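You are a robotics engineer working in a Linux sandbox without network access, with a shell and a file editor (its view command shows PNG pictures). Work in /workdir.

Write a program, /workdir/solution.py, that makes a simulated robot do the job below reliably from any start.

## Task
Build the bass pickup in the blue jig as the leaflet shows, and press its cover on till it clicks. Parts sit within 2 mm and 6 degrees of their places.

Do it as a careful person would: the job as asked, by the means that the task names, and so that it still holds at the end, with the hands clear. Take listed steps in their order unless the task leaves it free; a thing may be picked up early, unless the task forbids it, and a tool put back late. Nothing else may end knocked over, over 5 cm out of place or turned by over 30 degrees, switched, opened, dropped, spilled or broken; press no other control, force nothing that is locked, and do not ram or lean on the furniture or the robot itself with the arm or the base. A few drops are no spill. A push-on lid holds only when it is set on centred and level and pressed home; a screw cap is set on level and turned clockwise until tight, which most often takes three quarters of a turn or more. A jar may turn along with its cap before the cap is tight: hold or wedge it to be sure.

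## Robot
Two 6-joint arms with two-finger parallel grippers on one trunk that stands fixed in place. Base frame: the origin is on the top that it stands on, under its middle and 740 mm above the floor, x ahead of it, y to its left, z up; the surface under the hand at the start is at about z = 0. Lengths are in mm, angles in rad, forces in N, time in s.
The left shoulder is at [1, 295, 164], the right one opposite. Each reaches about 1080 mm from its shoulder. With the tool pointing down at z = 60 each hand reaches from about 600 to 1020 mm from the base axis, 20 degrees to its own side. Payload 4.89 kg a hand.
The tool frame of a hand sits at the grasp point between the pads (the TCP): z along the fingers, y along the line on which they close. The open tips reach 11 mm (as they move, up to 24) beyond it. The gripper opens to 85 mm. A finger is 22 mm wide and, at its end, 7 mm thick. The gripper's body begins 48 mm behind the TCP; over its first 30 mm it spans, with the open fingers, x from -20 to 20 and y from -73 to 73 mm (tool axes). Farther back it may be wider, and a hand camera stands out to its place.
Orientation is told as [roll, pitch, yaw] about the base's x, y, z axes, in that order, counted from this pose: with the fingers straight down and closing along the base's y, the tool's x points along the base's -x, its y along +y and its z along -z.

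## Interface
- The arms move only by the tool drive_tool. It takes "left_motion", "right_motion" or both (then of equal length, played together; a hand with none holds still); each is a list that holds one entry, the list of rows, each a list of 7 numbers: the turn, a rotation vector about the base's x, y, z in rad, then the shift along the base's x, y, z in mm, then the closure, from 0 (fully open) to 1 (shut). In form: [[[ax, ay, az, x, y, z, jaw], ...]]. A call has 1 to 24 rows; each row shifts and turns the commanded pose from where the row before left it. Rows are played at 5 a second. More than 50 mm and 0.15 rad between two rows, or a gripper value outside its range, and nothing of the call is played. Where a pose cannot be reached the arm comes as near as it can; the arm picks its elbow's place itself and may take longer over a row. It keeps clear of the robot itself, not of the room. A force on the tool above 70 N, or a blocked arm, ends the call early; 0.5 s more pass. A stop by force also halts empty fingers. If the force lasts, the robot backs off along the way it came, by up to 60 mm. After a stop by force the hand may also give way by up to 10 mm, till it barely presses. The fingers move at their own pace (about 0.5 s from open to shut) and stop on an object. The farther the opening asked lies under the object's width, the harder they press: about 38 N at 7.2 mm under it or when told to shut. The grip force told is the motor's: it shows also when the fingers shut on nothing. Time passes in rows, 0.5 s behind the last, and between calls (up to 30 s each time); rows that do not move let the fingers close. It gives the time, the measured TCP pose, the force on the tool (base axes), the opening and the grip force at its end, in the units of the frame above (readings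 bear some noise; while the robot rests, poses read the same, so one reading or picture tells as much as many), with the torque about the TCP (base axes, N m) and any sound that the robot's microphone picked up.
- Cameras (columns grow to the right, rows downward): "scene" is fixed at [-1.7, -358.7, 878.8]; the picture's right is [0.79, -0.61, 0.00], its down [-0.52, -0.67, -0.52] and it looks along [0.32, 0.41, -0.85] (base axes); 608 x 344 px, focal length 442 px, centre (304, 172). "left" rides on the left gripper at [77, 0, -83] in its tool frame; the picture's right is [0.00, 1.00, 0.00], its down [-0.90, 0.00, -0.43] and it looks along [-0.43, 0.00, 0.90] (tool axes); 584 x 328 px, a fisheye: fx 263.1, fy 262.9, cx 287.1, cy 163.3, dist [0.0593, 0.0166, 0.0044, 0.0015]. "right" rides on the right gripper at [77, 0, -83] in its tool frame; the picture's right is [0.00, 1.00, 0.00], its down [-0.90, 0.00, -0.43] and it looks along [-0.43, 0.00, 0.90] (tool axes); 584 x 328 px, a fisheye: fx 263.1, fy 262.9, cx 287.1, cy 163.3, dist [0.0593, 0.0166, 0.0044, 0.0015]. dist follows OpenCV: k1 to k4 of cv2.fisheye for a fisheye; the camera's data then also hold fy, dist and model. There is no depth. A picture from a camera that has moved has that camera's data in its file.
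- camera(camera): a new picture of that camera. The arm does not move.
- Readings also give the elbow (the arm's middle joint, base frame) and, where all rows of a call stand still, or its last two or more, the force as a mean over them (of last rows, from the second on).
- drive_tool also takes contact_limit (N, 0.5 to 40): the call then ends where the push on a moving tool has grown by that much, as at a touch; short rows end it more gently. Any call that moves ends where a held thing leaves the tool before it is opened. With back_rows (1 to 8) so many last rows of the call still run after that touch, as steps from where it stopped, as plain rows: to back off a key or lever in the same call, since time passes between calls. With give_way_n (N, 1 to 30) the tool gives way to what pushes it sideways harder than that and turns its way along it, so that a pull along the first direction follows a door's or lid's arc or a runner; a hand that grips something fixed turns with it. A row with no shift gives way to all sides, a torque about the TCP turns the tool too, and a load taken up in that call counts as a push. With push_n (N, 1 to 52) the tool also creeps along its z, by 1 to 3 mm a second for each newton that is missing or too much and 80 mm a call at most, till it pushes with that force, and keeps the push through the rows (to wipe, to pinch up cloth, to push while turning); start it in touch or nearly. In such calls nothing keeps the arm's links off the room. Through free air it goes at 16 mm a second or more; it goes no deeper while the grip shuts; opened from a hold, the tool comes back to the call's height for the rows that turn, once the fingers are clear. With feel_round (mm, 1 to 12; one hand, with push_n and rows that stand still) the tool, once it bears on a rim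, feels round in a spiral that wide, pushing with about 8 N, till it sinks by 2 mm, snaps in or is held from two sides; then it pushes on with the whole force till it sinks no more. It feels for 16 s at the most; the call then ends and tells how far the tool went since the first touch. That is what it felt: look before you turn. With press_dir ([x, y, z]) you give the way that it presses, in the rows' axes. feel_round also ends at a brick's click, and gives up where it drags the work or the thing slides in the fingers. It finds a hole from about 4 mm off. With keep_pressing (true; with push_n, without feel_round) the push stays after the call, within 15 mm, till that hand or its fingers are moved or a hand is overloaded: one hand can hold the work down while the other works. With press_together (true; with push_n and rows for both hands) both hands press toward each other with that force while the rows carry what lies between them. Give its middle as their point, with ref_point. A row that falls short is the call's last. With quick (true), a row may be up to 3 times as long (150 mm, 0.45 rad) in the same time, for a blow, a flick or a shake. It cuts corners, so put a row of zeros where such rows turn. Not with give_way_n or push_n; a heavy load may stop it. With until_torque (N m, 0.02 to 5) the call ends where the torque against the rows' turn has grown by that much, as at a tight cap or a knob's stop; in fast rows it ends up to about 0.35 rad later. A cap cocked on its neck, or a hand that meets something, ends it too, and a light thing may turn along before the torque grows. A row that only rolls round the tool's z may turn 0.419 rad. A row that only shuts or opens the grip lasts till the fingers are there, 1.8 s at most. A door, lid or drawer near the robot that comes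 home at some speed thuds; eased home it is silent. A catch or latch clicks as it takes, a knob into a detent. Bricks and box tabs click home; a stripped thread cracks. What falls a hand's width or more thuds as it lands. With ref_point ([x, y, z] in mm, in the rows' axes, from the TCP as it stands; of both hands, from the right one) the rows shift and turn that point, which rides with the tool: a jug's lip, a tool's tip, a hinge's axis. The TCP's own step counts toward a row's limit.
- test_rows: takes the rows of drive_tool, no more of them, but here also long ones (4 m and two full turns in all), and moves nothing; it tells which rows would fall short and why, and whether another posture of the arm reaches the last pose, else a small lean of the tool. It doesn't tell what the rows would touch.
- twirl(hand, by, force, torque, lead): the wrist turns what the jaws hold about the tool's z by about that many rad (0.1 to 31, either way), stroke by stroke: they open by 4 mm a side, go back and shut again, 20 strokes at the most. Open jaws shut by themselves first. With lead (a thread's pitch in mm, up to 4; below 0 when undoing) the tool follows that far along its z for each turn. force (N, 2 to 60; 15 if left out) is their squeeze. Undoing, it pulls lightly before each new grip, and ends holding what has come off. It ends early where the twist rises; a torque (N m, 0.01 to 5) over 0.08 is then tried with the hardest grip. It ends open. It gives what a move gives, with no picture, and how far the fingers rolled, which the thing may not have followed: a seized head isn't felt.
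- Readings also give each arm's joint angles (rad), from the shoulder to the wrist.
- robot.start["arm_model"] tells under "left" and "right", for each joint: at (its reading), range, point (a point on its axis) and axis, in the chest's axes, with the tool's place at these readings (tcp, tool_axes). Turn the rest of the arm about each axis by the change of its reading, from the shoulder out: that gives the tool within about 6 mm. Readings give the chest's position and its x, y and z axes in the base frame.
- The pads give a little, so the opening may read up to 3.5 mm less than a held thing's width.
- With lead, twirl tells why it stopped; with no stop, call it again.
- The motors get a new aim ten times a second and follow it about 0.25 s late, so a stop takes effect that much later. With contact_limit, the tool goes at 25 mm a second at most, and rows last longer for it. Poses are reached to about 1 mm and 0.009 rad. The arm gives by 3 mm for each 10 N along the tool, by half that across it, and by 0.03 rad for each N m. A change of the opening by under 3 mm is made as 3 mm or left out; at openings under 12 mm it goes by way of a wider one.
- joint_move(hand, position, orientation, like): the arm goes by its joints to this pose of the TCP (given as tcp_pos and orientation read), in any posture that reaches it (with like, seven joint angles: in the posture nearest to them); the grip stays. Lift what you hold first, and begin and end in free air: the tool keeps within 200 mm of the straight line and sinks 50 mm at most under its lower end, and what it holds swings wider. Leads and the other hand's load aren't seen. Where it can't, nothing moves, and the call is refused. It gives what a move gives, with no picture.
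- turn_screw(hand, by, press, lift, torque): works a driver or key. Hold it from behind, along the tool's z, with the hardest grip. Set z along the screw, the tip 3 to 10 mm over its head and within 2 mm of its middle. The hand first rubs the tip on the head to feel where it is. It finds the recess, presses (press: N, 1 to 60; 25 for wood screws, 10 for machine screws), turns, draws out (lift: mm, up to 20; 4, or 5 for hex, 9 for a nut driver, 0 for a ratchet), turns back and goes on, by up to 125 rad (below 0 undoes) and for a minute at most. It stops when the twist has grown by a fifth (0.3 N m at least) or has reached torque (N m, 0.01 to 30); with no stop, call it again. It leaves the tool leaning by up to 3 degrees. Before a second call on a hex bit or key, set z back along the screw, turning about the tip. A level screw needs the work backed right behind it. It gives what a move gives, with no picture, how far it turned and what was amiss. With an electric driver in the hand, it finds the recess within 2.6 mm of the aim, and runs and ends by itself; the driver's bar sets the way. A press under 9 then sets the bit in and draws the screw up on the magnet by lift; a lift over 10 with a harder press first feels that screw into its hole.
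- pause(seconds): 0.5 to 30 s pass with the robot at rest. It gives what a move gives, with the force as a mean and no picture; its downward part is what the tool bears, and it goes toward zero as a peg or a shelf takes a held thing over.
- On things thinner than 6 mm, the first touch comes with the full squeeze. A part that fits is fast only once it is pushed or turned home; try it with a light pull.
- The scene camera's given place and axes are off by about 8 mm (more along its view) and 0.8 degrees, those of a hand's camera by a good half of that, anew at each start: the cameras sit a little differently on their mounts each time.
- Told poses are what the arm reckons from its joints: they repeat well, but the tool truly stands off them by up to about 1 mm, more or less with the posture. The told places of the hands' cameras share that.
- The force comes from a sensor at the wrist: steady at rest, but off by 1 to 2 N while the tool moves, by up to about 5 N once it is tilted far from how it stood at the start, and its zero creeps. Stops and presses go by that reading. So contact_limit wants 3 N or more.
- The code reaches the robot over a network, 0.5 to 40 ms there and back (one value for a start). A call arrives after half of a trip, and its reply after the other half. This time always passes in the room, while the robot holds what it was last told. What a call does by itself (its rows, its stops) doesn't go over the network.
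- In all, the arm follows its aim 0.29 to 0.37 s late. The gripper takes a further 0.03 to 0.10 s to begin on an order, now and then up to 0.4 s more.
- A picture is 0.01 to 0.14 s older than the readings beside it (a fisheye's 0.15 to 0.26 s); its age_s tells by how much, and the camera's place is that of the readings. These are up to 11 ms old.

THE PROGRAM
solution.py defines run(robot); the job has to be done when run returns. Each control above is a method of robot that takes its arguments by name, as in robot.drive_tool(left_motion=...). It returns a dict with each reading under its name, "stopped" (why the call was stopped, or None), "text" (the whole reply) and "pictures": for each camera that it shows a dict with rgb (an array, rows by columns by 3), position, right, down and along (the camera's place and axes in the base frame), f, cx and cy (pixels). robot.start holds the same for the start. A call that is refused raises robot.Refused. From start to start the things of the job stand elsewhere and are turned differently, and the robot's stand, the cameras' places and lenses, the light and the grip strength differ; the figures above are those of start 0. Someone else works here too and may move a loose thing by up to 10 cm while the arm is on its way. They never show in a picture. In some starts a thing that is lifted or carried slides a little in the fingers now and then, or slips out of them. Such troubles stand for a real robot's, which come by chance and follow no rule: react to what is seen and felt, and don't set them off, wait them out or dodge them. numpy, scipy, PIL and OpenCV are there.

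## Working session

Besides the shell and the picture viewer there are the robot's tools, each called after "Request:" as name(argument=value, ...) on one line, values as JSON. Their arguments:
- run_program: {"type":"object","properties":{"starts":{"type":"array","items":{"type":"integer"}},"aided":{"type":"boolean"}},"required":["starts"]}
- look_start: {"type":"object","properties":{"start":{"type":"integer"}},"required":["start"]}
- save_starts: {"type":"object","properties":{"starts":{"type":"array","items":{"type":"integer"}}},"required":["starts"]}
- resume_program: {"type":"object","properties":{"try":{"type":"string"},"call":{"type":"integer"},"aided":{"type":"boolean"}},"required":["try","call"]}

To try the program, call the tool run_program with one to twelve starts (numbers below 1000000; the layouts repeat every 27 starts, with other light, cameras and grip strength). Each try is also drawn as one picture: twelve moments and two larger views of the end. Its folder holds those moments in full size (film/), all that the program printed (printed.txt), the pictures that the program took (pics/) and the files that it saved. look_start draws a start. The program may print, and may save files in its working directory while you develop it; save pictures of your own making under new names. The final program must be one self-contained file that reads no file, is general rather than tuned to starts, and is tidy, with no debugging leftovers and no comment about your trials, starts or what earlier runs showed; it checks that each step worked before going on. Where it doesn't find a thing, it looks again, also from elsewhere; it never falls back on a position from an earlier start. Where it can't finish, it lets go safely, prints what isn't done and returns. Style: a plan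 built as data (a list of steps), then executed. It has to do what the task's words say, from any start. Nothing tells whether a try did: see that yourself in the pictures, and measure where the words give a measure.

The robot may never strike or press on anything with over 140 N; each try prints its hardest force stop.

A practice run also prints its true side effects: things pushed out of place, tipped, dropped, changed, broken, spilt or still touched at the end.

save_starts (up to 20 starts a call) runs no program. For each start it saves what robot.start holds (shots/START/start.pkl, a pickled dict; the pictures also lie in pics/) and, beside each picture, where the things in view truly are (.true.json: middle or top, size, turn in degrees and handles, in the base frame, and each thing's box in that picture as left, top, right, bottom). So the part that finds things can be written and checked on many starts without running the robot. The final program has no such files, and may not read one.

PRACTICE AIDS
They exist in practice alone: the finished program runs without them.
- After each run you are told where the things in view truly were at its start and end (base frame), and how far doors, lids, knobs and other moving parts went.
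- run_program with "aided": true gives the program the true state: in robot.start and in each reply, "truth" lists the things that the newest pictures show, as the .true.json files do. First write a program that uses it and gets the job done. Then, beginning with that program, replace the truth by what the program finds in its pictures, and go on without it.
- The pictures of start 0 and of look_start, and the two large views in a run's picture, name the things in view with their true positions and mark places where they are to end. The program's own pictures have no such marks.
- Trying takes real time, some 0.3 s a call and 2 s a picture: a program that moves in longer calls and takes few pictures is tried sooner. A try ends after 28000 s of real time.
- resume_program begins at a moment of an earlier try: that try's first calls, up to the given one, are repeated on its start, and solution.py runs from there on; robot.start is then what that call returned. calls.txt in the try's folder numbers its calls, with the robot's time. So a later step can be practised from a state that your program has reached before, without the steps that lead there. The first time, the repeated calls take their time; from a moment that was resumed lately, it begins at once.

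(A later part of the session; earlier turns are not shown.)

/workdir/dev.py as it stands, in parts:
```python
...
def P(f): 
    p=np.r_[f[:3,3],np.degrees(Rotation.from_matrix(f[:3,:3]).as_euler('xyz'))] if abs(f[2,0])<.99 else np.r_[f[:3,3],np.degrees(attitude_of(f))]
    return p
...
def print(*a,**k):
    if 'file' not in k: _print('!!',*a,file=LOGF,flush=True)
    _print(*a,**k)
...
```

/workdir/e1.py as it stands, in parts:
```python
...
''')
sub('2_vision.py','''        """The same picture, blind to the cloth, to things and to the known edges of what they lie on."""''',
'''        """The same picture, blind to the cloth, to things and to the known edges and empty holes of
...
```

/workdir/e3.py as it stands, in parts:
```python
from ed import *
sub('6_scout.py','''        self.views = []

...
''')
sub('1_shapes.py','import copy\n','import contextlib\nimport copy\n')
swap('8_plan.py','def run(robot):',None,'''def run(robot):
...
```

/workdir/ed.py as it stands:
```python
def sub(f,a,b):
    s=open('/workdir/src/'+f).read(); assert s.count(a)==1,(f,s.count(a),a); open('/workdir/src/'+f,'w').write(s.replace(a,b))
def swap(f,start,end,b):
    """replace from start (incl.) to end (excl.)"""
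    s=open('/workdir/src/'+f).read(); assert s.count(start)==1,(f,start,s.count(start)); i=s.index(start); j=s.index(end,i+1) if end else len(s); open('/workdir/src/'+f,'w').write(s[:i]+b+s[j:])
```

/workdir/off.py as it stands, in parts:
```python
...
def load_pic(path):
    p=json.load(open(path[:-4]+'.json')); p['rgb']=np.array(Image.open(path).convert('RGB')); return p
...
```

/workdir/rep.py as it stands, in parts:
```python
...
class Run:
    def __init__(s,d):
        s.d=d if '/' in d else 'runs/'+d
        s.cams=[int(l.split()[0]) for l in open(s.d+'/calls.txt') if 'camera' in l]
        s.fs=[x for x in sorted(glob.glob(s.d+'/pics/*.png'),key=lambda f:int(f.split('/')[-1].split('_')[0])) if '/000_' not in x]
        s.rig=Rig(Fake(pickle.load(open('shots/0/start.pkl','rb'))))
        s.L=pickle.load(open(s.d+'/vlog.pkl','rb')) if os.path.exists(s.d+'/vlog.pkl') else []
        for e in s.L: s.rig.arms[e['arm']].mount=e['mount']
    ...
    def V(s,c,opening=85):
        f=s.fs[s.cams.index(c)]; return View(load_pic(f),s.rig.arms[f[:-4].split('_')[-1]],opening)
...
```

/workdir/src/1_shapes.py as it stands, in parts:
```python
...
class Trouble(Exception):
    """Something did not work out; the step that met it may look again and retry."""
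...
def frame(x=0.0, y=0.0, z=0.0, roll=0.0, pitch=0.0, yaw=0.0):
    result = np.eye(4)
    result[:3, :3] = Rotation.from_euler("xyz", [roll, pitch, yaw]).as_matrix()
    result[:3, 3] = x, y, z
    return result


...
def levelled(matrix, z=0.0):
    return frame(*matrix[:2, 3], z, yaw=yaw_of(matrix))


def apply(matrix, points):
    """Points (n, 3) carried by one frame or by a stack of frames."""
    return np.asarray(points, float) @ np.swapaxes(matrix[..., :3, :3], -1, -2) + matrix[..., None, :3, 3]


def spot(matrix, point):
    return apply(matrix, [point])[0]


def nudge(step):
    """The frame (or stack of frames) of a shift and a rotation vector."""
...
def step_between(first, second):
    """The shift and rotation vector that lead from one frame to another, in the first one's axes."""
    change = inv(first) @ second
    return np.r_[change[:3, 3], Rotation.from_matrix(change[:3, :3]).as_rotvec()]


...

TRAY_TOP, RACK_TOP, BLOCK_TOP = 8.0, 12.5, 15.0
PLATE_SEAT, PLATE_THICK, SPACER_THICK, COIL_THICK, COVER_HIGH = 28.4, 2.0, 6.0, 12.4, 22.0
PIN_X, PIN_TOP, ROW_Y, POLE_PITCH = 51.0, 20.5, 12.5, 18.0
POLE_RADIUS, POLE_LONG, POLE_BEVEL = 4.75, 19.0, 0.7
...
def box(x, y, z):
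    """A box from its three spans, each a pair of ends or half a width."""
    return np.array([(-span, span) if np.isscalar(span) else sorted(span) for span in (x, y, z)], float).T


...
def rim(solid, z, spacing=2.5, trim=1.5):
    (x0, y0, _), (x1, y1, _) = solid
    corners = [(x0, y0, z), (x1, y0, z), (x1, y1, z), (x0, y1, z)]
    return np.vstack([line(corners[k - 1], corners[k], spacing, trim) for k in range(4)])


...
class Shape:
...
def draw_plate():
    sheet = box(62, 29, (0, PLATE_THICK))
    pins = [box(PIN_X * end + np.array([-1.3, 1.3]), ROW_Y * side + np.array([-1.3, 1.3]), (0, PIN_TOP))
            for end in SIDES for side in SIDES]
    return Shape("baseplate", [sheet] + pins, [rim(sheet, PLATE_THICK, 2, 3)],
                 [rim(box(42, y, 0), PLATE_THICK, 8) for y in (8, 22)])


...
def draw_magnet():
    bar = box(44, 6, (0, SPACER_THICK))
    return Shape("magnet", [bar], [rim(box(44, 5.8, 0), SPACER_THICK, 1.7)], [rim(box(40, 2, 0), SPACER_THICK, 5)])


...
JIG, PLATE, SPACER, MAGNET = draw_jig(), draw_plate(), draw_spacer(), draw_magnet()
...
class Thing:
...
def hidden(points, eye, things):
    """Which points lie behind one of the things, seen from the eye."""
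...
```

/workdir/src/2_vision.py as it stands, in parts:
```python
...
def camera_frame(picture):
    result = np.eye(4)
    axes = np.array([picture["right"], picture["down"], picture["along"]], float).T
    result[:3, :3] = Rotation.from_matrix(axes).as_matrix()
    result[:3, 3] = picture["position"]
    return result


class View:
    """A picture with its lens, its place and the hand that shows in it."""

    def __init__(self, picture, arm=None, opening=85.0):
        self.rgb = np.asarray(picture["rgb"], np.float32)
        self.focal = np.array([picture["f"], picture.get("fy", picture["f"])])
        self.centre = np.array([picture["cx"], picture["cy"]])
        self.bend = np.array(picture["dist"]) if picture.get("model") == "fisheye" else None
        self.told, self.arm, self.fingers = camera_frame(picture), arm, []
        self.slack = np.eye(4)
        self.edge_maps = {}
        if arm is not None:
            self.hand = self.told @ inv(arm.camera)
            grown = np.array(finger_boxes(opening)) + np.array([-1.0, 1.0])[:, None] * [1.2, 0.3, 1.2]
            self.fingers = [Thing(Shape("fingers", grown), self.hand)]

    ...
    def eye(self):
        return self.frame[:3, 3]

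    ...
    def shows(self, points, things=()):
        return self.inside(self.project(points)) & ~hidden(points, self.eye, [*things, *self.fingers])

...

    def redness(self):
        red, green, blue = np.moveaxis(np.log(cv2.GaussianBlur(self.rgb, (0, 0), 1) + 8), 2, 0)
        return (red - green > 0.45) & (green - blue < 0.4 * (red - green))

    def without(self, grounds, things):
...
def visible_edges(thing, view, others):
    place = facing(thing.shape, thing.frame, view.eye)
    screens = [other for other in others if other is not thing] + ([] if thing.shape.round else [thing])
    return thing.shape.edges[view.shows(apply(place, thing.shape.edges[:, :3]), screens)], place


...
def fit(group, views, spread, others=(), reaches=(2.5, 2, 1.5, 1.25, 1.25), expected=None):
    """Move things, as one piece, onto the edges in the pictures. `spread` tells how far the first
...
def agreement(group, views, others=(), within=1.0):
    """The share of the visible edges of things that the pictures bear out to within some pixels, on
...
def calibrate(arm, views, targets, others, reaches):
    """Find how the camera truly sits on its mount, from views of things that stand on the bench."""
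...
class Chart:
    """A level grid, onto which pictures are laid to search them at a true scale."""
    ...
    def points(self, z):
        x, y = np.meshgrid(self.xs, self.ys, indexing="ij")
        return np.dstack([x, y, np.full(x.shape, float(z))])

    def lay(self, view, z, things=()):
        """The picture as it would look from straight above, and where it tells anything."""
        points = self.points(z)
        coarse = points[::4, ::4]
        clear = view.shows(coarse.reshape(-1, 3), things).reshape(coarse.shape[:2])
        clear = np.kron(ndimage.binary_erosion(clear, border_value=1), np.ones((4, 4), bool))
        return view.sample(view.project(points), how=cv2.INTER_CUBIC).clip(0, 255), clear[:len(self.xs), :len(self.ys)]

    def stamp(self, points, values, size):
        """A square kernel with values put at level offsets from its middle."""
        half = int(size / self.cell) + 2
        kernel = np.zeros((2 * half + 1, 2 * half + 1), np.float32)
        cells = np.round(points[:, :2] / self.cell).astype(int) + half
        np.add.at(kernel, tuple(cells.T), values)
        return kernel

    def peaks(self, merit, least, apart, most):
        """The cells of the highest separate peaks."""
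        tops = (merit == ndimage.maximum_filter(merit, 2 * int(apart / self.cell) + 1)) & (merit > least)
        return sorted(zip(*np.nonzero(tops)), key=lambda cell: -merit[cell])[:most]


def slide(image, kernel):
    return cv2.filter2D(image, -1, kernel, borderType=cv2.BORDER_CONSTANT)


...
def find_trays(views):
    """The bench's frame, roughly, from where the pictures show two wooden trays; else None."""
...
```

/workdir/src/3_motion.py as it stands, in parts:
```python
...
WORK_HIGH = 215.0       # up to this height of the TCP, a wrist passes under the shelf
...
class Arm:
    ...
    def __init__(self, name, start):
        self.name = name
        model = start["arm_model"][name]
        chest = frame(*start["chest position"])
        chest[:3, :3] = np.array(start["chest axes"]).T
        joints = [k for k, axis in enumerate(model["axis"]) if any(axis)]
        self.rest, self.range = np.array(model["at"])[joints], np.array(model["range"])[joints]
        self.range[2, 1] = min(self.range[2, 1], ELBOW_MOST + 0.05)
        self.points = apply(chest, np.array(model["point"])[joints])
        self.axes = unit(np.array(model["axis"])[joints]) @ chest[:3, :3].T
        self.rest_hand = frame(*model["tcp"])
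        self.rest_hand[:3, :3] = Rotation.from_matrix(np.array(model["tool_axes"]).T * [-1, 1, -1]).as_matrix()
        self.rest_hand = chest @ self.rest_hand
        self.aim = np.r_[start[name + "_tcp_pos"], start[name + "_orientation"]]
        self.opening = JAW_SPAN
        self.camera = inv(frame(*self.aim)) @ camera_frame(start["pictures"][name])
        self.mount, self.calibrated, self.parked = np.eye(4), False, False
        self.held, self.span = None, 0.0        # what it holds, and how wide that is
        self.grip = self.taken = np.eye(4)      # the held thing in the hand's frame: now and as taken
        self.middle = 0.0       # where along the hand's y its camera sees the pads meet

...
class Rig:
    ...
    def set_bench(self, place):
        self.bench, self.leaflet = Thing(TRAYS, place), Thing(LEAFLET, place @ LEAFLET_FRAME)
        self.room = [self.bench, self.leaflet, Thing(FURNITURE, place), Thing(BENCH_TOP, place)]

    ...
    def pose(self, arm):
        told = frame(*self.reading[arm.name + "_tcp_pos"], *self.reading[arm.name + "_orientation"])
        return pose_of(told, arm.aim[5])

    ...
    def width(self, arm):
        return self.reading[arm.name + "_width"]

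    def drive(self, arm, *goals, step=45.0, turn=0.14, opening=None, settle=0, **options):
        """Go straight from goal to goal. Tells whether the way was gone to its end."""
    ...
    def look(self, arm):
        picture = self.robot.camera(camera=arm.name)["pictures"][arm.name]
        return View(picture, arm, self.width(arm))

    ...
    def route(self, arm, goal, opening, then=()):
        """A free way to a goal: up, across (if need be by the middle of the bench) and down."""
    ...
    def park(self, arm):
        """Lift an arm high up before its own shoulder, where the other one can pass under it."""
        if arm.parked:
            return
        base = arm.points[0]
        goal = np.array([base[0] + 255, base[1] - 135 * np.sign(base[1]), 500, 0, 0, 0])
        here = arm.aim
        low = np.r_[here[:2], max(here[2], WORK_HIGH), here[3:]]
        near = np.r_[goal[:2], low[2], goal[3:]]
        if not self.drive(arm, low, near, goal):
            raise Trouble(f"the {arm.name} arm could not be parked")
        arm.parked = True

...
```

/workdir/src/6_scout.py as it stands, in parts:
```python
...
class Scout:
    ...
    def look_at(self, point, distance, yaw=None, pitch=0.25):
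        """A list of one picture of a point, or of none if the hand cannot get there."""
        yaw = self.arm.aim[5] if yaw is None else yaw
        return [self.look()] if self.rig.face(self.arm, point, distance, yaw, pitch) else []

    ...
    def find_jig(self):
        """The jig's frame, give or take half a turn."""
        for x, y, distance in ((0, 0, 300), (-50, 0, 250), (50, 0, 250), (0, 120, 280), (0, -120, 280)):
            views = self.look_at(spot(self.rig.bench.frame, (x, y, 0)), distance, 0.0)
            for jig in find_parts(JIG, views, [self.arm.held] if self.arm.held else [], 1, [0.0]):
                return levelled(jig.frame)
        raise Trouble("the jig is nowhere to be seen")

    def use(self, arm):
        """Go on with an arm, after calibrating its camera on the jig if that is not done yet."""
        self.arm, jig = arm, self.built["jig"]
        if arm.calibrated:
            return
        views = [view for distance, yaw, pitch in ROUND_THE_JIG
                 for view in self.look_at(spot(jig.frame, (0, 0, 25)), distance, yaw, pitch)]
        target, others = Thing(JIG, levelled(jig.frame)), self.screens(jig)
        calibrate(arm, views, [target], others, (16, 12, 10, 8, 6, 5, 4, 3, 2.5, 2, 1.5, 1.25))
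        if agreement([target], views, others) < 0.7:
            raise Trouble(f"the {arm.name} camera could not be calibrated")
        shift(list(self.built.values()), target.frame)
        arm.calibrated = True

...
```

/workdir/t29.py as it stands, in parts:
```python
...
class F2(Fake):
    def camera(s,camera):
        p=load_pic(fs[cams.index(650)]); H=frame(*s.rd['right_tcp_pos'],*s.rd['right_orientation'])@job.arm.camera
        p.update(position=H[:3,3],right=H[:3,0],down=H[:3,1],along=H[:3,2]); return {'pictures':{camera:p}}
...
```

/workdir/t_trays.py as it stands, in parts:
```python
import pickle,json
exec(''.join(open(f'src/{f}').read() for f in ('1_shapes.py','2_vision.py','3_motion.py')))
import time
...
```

View /workdir/v/a.png

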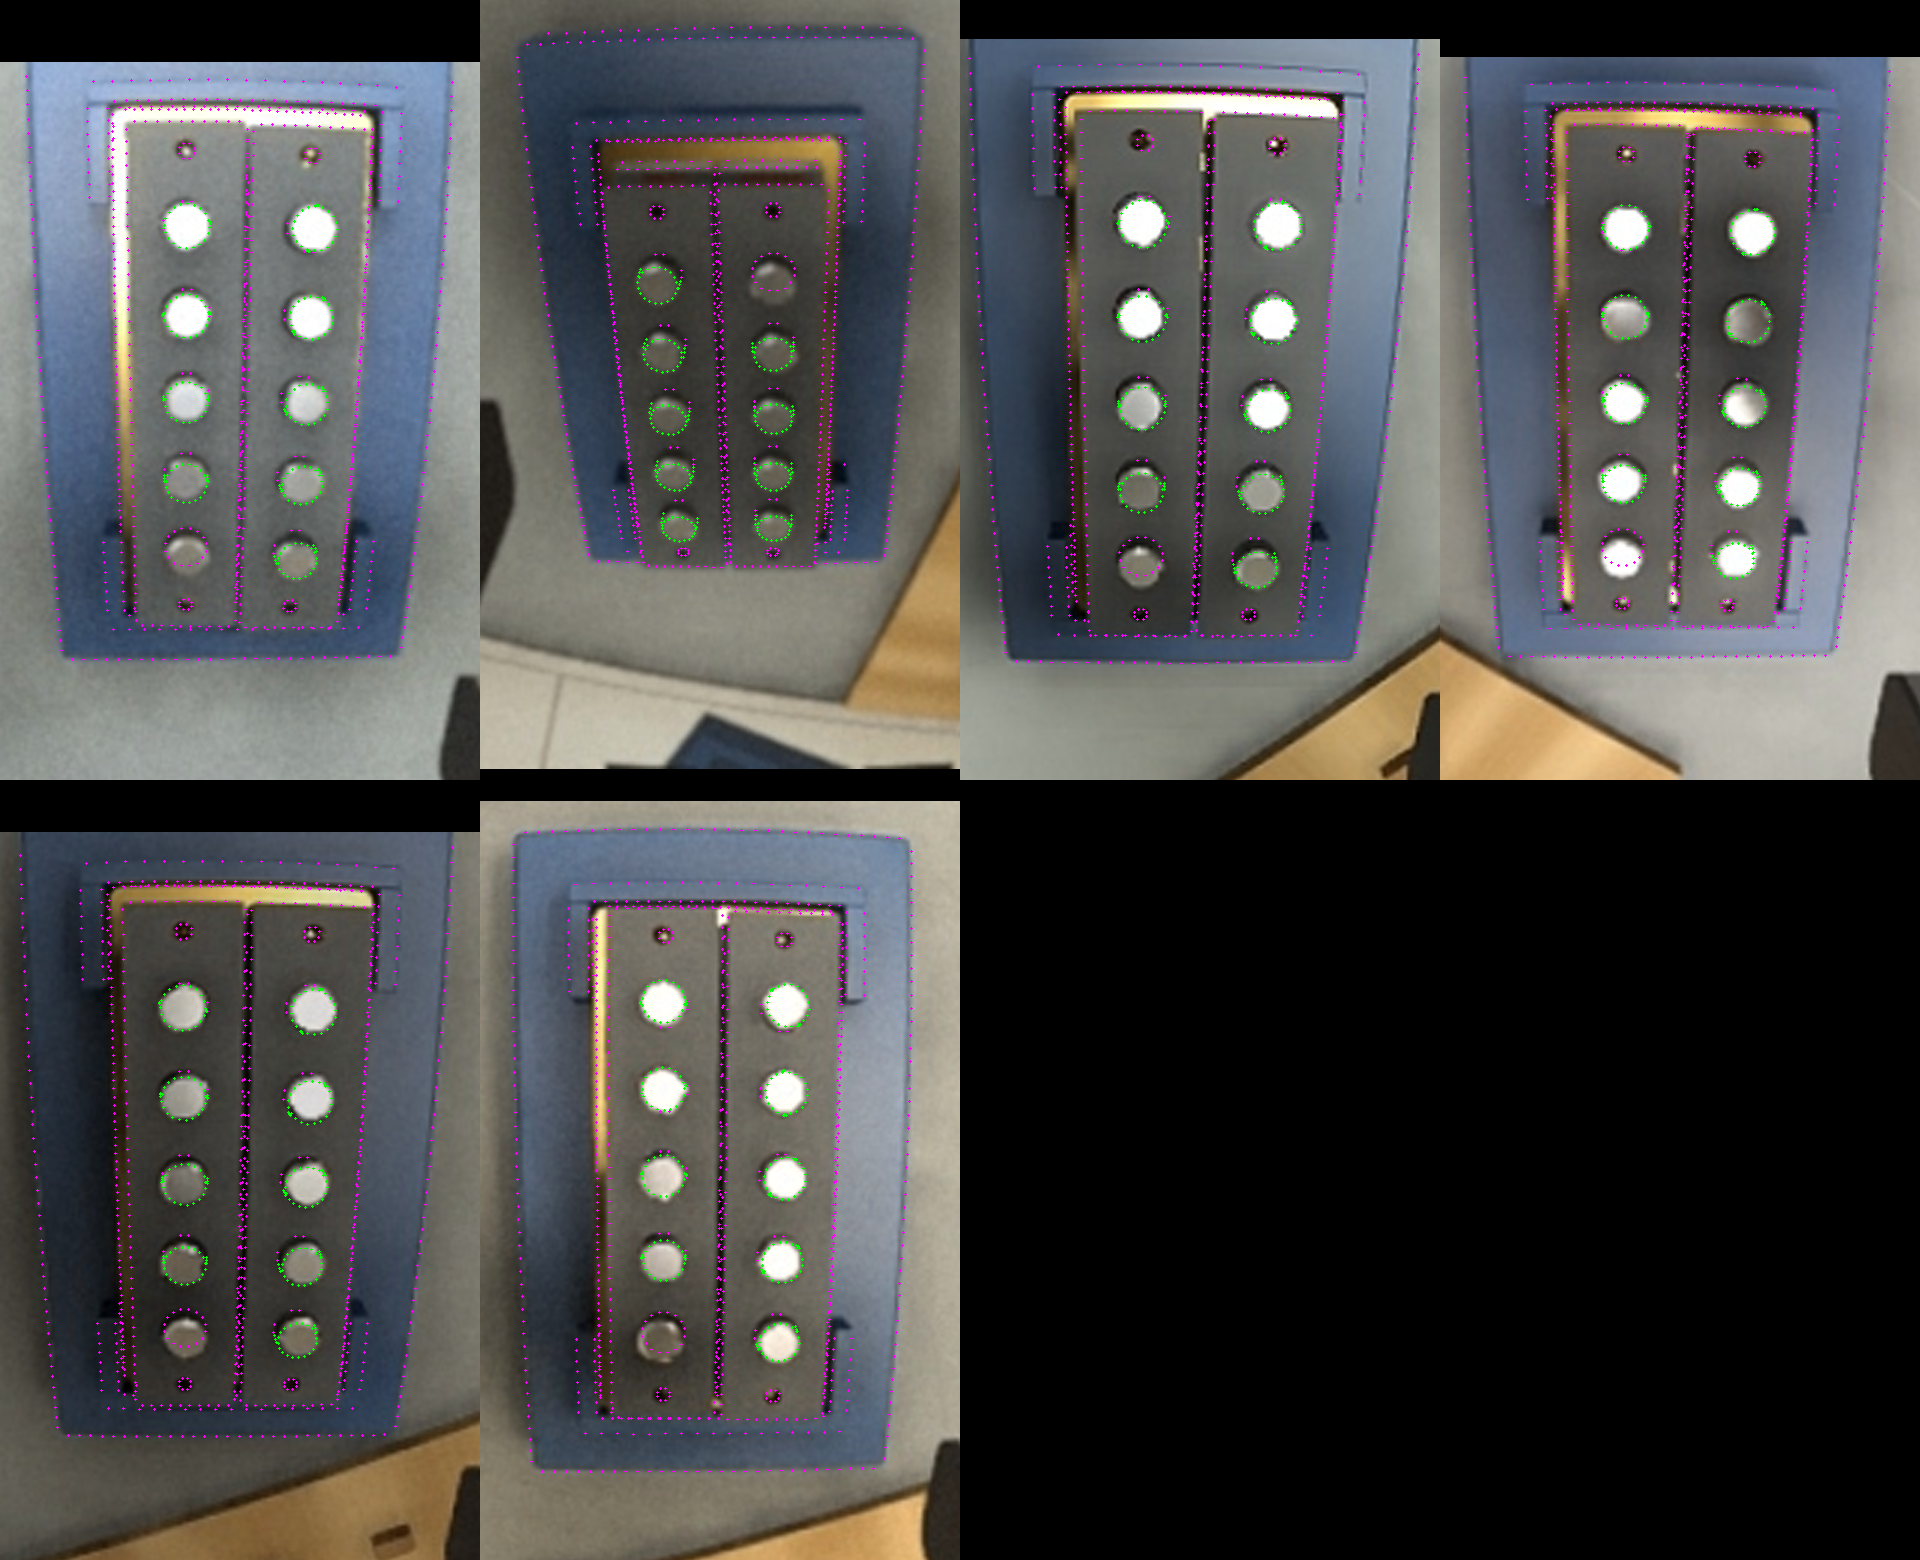

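```bash
cd /workdir && cat > e4.py <<'E'
from ed import *
# ---- shapes
sub('1_shapes.py','''TRAY_TOP, RACK_TOP, BLOCK_TOP = 8.0, 12.5, 15.0
PLATE_SEAT, PLATE_THICK, SPACER_THICK, COIL_THICK, COVER_HIGH = 28.4, 2.0, 6.0, 12.4, 22.0
PIN_X, PIN_TOP, ROW_Y, POLE_PITCH = 51.0, 20.5, 12.5, 18.0''','''TRAY_TOP, RACK_TOP, BLOCK_TOP = 8.0, 12.5, 14.5
PLATE_SEAT, PLATE_THICK, SPACER_THICK, MAGNET_THICK, COIL_THICK, COVER_HIGH = 28.4, 1.8, 6.5, 6.1, 12.7, 22.0
PIN_X, PIN_TOP, PIN_RADIUS, ROW_Y, POLE_PITCH = 51.0, 20.5, 1.3, 12.5, 18.0''')
sub('1_shapes.py','''    pins = [box(PIN_X * end + np.array([-1.3, 1.3]), ROW_Y * side + np.array([-1.3, 1.3]), (0, PIN_TOP))
            for end in SIDES for side in SIDES]''','''    pins = [box(PIN_RADIUS, PIN_RADIUS, (0, PIN_TOP)) + (PIN_X * end, ROW_Y * side, 0) for end in SIDES for side in SIDES]''')
sub('1_shapes.py','''    bar = box(44, 6, (0, SPACER_THICK))
    return Shape("magnet", [bar], [rim(box(44, 5.8, 0), SPACER_THICK, 1.7)], [rim(box(40, 2, 0), SPACER_THICK, 5)])''','''    top = MAGNET_THICK
    return Shape("magnet", [box(44, 6, (0, top))], [rim(box(44, 5.8, 0), top, 1.7)], [rim(box(40, 2, 0), top, 5)])''')
# ---- vision
sub('2_vision.py','''class View:
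''','''def tint_of(picture):
    """The colour cast of a camera, from the greys in one of its pictures."""
    logs = np.log(cv2.GaussianBlur(np.asarray(picture["rgb"], np.float32), (0, 0), 1) + 1).reshape(-1, 3)
    logs = logs[(logs.min(1) > 3.5) & (logs.max(1) < 5.5)]
    casts, tint = logs - logs.mean(1, keepdims=True), np.zeros(3, np.float32)
    for radius in (0.25, 0.1, 0.06):
        tint = np.median(np.vstack([[tint], casts[norm(casts - tint, axis=1) < radius]]), 0)
    return np.exp(tint)


class View:
''')
sub('2_vision.py','''        self.edge_maps = {}
        if arm is not None:
''','''        self.edge_maps, self.outlines_only = {}, False
        if arm is not None:
            self.rgb = np.minimum(self.rgb / arm.tint, 255 / arm.tint.max())
''')
sub('2_vision.py','''    def redness(self):
        red, green, blue = np.moveaxis(np.log(cv2.GaussianBlur(self.rgb, (0, 0), 1) + 8), 2, 0)
        return (red - green > 0.45) & (green - blue < 0.4 * (red - green))
''','''    def colours(self):
        """The logarithms of the red, the green and the blue."""
        return np.moveaxis(np.log(cv2.GaussianBlur(self.rgb, (0, 0), 1) + 8), 2, 0)

    def redness(self):
        red, green, blue = self.colours()
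        return (red - green > 0.42) & (green - blue < 0.3 * (red - green))

    def blueness(self):
        """The same picture in black and white: white where it is blue."""
        red, _, blue = self.colours()
        result = copy.copy(self)
        result.rgb = np.dstack([np.interp(blue - red, [0.08, 0.2], [0, 255]).astype(np.float32)] * 3)
        result.edge_maps, result.outlines_only = {}, True
        return result
''')
sub('2_vision.py','''    return thing.shape.edges[view.shows(apply(place, thing.shape.edges[:, :3]), screens)], place
''','''    points = apply(place, thing.shape.edges[:, :3])
    shown = view.shows(points, screens)
    if view.outlines_only:
        shown &= ~hidden(2 * points - view.eye, view.eye, [thing])
    return thing.shape.edges[shown], place
''')
s=open('/workdir/src/2_vision.py').read()
s+='''

def find_blue_jig(views, chart, screens):
    """The jig's frame, give or take half a turn, from where the pictures show its blue; else None."""
    views = [view.blueness() for view in views]
    blue, seen = 0, 0
    for image, clear in (chart.lay(view, 15, screens) for view in views):
        blue, seen = blue + clear * (image[..., 0] / 127.5 - 1), seen + clear
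    vote = (blue / np.maximum(seen, 1)).astype(np.float32)
    grid = Chart((0, 0), (110, 75), chart.cell).points(0).reshape(-1, 3)
    out = (abs(grid[:, :2]) - JIG.high[:2]).max(1)
    margin, around = (out < -2) & (out > -18), (out > 6) & (out < 22)
    values, yaws = (margin / margin.sum() - around / around.sum()) / 2, np.arange(0, np.pi, 0.06)
    merits = [slide(vote, chart.stamp(apply(frame(yaw=yaw), grid), values, 140)) for yaw in yaws]
    for i, j in chart.peaks(np.max(merits, 0), 0.72, 100, 1):
        jig = Thing(JIG, frame(chart.xs[i], chart.ys[j], yaw=yaws[np.argmax(merits, 0)[i, j]]))
        fit([jig], views, (8, 8, 0.01, 1e-5, 1e-5, 0.08), screens, (12, 8, 6, 4, 3))
        return jig.frame
    return None
'''
open('/workdir/src/2_vision.py','w').write(s)
# ---- motion
sub('3_motion.py','''        self.mount, self.calibrated, self.parked = np.eye(4), False, False
''','''        self.tint, self.pictures = tint_of(start["pictures"][name]), 1
        self.mount, self.calibrated, self.parked = np.eye(4), False, False
''')
sub('3_motion.py','''        picture = self.robot.camera(camera=arm.name)["pictures"][arm.name]
''','''        """Take a picture. Where the camera is told to ride on the hand is averaged over all of them."""
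        picture = self.robot.camera(camera=arm.name)["pictures"][arm.name]
        arm.pictures += 1
        change = step_between(frame(*self.pose(arm)) @ arm.camera, camera_frame(picture))
        arm.camera = arm.camera @ nudge(change / arm.pictures)
''')
swap('3_motion.py','''        here = arm.aim
''','''        arm.parked = True''','''        near = np.r_[goal[:2], max(arm.aim[2], WORK_HIGH), goal[3:]]
        way = self.route(arm, near, self.width(arm)) if arm.aim[2] < WORK_HIGH else None
        if not self.drive(arm, *(way or [np.r_[arm.aim[:2], near[2], arm.aim[3:]], near]), goal):
            raise Trouble(f"the {arm.name} arm could not be parked")
''')
sub('3_motion.py','if arm.aim[2] < WORK_HIGH else None','if self.room and arm.aim[2] < WORK_HIGH else None')
# ---- scout
swap('6_scout.py','''        for x, y, distance in ((0, 0, 300), (-50, 0, 250)''','''        raise Trouble("the jig is nowhere''','''        bench, views = self.rig.bench.frame, []
        chart = Chart(spot(bench, (-60, 0, 0))[:2], (260, 300), 3)
        screens = [self.rig.leaflet, *self.rig.body]
        for x, y in ((-20, 0), (-70, 120), (-70, -120), (-150, 0), (40, 120), (40, -120)):
            for view in self.look_at(spot(bench, (x, y, 0)), 300, 0.0):
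                view.fingers += [copy.copy(self.arm.held)] if self.arm.held else []
                views.append(view)
                place = find_blue_jig(views, chart, screens)
                if place is not None:
                    return place
''')
sub('6_scout.py','''        calibrate(arm, views, [target], others, (16, 12, 10, 8, 6, 5, 4, 3, 2.5, 2, 1.5, 1.25))
''','''        calibrate(arm, [view.blueness() for view in views], [target], others, (24, 20, 16, 12, 8, 6, 5, 5))
        calibrate(arm, views, [target], others, (4, 3, 2.5, 2, 1.5, 1.25))
''')
E
python e4.py && cat > e5.py <<'E'
import re
s=open('rep.py').read()
s=s.replace("        s.L=pickle","        for n,a in s.rig.arms.items():\n            if os.path.exists(f'{s.d}/pics/000_{n}.png'): a.tint=tint_of(load_pic(f'{s.d}/pics/000_{n}.png'))\n        s.L=pickle")
open('rep.py','w').write(s)
E
python e5.py && cat > t45.py <<'E'
from rep import *
for d in ['016_start%d'%k for k in (57,62,58,64,68,74,75,77,78)]+['014_start%d'%k for k in (1,7,12,19)]:
    R=Run(d); arm=R.rig.arms['right']; arm.mount=np.eye(4); t=time.time()
    st=dict(pictures={c:load_pic(f'{R.d}/pics/000_{c}.png') for c in('left','right','scene')})
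    bench=find_trays([View(st['pictures']['scene'])]+[View(st['pictures'][n],R.rig.arms[n]) for n in('left','right')]); R.rig.set_bench(bench)
    first=4 if d[-2:]=='62' else 1
    vs=[R.V(c) for c in R.cams[:first+6]]
    chart=Chart(spot(bench,(-60,0,0))[:2],(260,300),3)
    for k in range(first):
        f=find_blue_jig(vs[:k+1],chart,[R.rig.leaflet])
        if f is not None: break
    if f is None: print(d,'NONE'); continue
    jig=Thing(JIG,levelled(f)); views=vs[first:]
    calibrate(arm,[v.blueness() for v in views],[jig],[R.rig.leaflet],(24,20,16,12,8,6,5,5)); m1=P(arm.mount); j1=P(jig.frame)
    calibrate(arm,views,[jig],[R.rig.leaflet],(4,3,2.5,2,1.5,1.25))
    print(d,k,P(f)[[0,1,5]],j1[[0,1,5]],P(jig.frame)[[0,1,5]],m1,P(arm.mount),round(agreement([jig],views,[R.rig.leaflet]),2),P(R.L[-1]['mount']) if R.L else '',round(time.time()-t,1))
E
python t45.py
```

```text
016_start57 0 [353.03 141.03 176.21] [358.77 136.94 176.47] [358.72 137.08 176.7 ] [-6.19  4.16 -0.68 -0.57  0.4  -0.12] [-5.38  5.69 -2.24 -0.23  0.21 -0.33] 0.95  1.1
016_start62 0 [ 307.2  -109.96  106.94] [ 303.12 -104.07  106.54] [ 302.99 -104.07  106.59] [  4.51  -1.25 -11.83  -0.16   0.43   0.13] [  4.39  -0.19 -13.62   0.04   0.48   0.06] 0.96  1.1
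016_start58 0 [325.4  -34.72  14.95] [326.14 -35.75  15.43] [326.13 -35.65  15.12] [-0.8   1.06 -0.38 -0.09  0.06 -0.55] [-0.75  1.94 -1.64  0.09 -0.02 -0.21] 0.95 [-0.66  2.09 -1.15  0.21 -0.08 -0.02] 1.1
016_start64 0 [254.73 140.73 125.92] [250.51 139.94 126.06] [250.28 139.99 126.22] [ 0.27 -5.89 -2.03 -0.84  0.02 -0.12] [ 0.24 -3.58 -4.21 -0.3   0.06 -0.3 ] 0.9 [ 0.46 -2.96 -3.68 -0.08  0.03 -0.45] 1.0
016_start68 0 [269.58 170.04 170.29] [269.02 169.62 170.48] [269.11 169.67 170.4 ] [-0.82  0.5  -2.63 -0.19  0.   -0.22] [-0.46  2.03 -5.22  0.09 -0.11 -0.14] 0.95 [-0.36  2.12 -4.77  0.18 -0.13 -0.09] 1.1
016_start74 NONE
016_start75 0 [321.06  92.85 125.03] [319.15  91.25 124.9 ] [319.09  91.37 125.04] [ 0.77  0.88 -5.49  0.08 -0.3   0.04] [ 0.57  2.   -7.21  0.28 -0.22 -0.1 ] 0.96 [ 0.37  1.93 -6.74  0.34 -0.1  -0.4 ] 1.1
016_start77 0 [300.22 138.94  67.36] [299.09 139.29  67.83] [299.08 139.35  67.38] [ 1.23 -2.67  0.62 -0.4  -0.12 -0.51] [ 0.71 -1.23 -0.95 -0.07 -0.06 -0.01] 0.96 [ 0.87 -1.02 -0.43  0.05 -0.13  0.11] 1.1
016_start78 0 [278.16 135.4   73.33] [278.08 137.7   71.87] [277.89 137.71  72.37] [ 2.46 -1.11  4.08 -0.1  -0.15  0.9 ] [ 1.89 -0.78  1.79 -0.05  0.1   0.44] 0.94 [ 1.88 -0.72  2.27  0.06  0.19 -0.18] 1.1
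014_start1 0 [335.21 110.53 166.08] [336.88 111.89 165.69] [336.92 112.02 165.95] [-0.76 -0.57 13.02 -0.61 -0.14  0.45] [-0.72  0.65 12.06 -0.31 -0.11  0.21] 0.97 [-0.57  0.64 12.43 -0.23 -0.15  0.27] 1.1
014_start7 0 [ 386.8  -151.84   33.85] [ 385.22 -155.26   33.86] [ 385.1  -155.2    33.66] [-3.13 -3.4   3.57 -0.4   0.04 -0.26] [-3.14 -2.01  2.36 -0.08 -0.01 -0.09] 0.93 [ 2.38 -0.79  1.02 -0.07  0.3   0.16] 1.1
014_start12 0 [407.32  82.14  75.37] [408.07  88.16  74.23] [408.    88.13  74.18] [ 5.45 -0.95  8.08 -0.22 -0.21 -0.29] [ 4.88  0.57  6.64  0.15 -0.05 -0.2 ] 0.95 [ 5.29  0.74  7.03  0.29 -0.15 -0.36] 1.1
014_start19 0 [312.68 135.72  89.84] [310.52 135.23  89.64] [310.44 135.26  89.93] [ 0.41 -3.5   3.37 -0.26 -0.29  0.21] [ 0.17 -1.95  2.09  0.12 -0.17 -0.06] 0.95 [ 0.31 -1.79  2.43  0.22 -0.18 -0.17] 1.1
```

```bash
cd /workdir && ls && wc -l src/* && cat build.py cfg.py ed.py
```

```text
base.py
build.py
cal.pkl
cam0.py
cfg.py
dev.py
dev_collect.py
dump.py
e1.py
e2.py
e3.py
e4.py
e5.py
ed.py
exp1.py
jigfit.pkl
jigfit2.pkl
jigfit3.pkl
m1.py
m2.py
m3.py
meas.py
mont.py
off.py
offrun.py
parts.pkl
pics
poles.pkl
poles_keep.pkl
rep.py
runs
shots
sol_dev_keep.py
solution.py
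src
src_old1
src_old2
src_old3
src_old4
start0
summ.py
t1.py
t10.py
t11.py
t12.py
t13.py
t14.py
t15.py
t16.py
t17.py
t18.py
t19.py
t2.py
t20.py
t21.py
t22.py
t23.py
t24.py
t25.py
t26.py
t27.py
t28.py
t29.py
t3.py
t30.py
t31.py
t32.py
t33.py
t34.py
t35.py
t36.py
t37.py
t38.py
t39.py
t4.py
t40.py
t41.py
t42.py
t43.py
t44.py
t45.py
t5.py
t6.py
t7.py
t8.py
t9.py
t_trays.py
v
  324 src/1_shapes.py
  400 src/2_vision.py
  264 src/3_motion.py
  218 src/4_finding.py
   81 src/5_grips.py
  206 src/6_scout.py
  368 src/7_job.py
   30 src/8_plan.py
 1891 total
"""python build.py [devfile.py ...] : concatenates src into solution.py (with dev files appended)."""
import sys,glob
def source(): return '\n\n'.join(open(f).read().strip('\n')+'\n' for f in sorted(glob.glob('/workdir/src/[0-9]_*.py')))
if __name__=='__main__':
    s=source()+''.join('\n\n'+open(f).read() for f in sys.argv[1:])
    compile(s,'solution.py','exec'); open('/workdir/solution.py','w').write(s); print(len(s.splitlines()),'lines')
STOP_AT=99
ASIDE={8:(2.0,0.0),13:(-1.5,1.8)}
def sub(f,a,b):
    s=open('/workdir/src/'+f).read(); assert s.count(a)==1,(f,s.count(a),a); open('/workdir/src/'+f,'w').write(s.replace(a,b))
def swap(f,start,end,b):
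    """replace from start (incl.) to end (excl.)"""
    s=open('/workdir/src/'+f).read(); assert s.count(start)==1,(f,start,s.count(start)); i=s.index(start); j=s.index(end,i+1) if end else len(s); open('/workdir/src/'+f,'w').write(s[:i]+b+s[j:])
```

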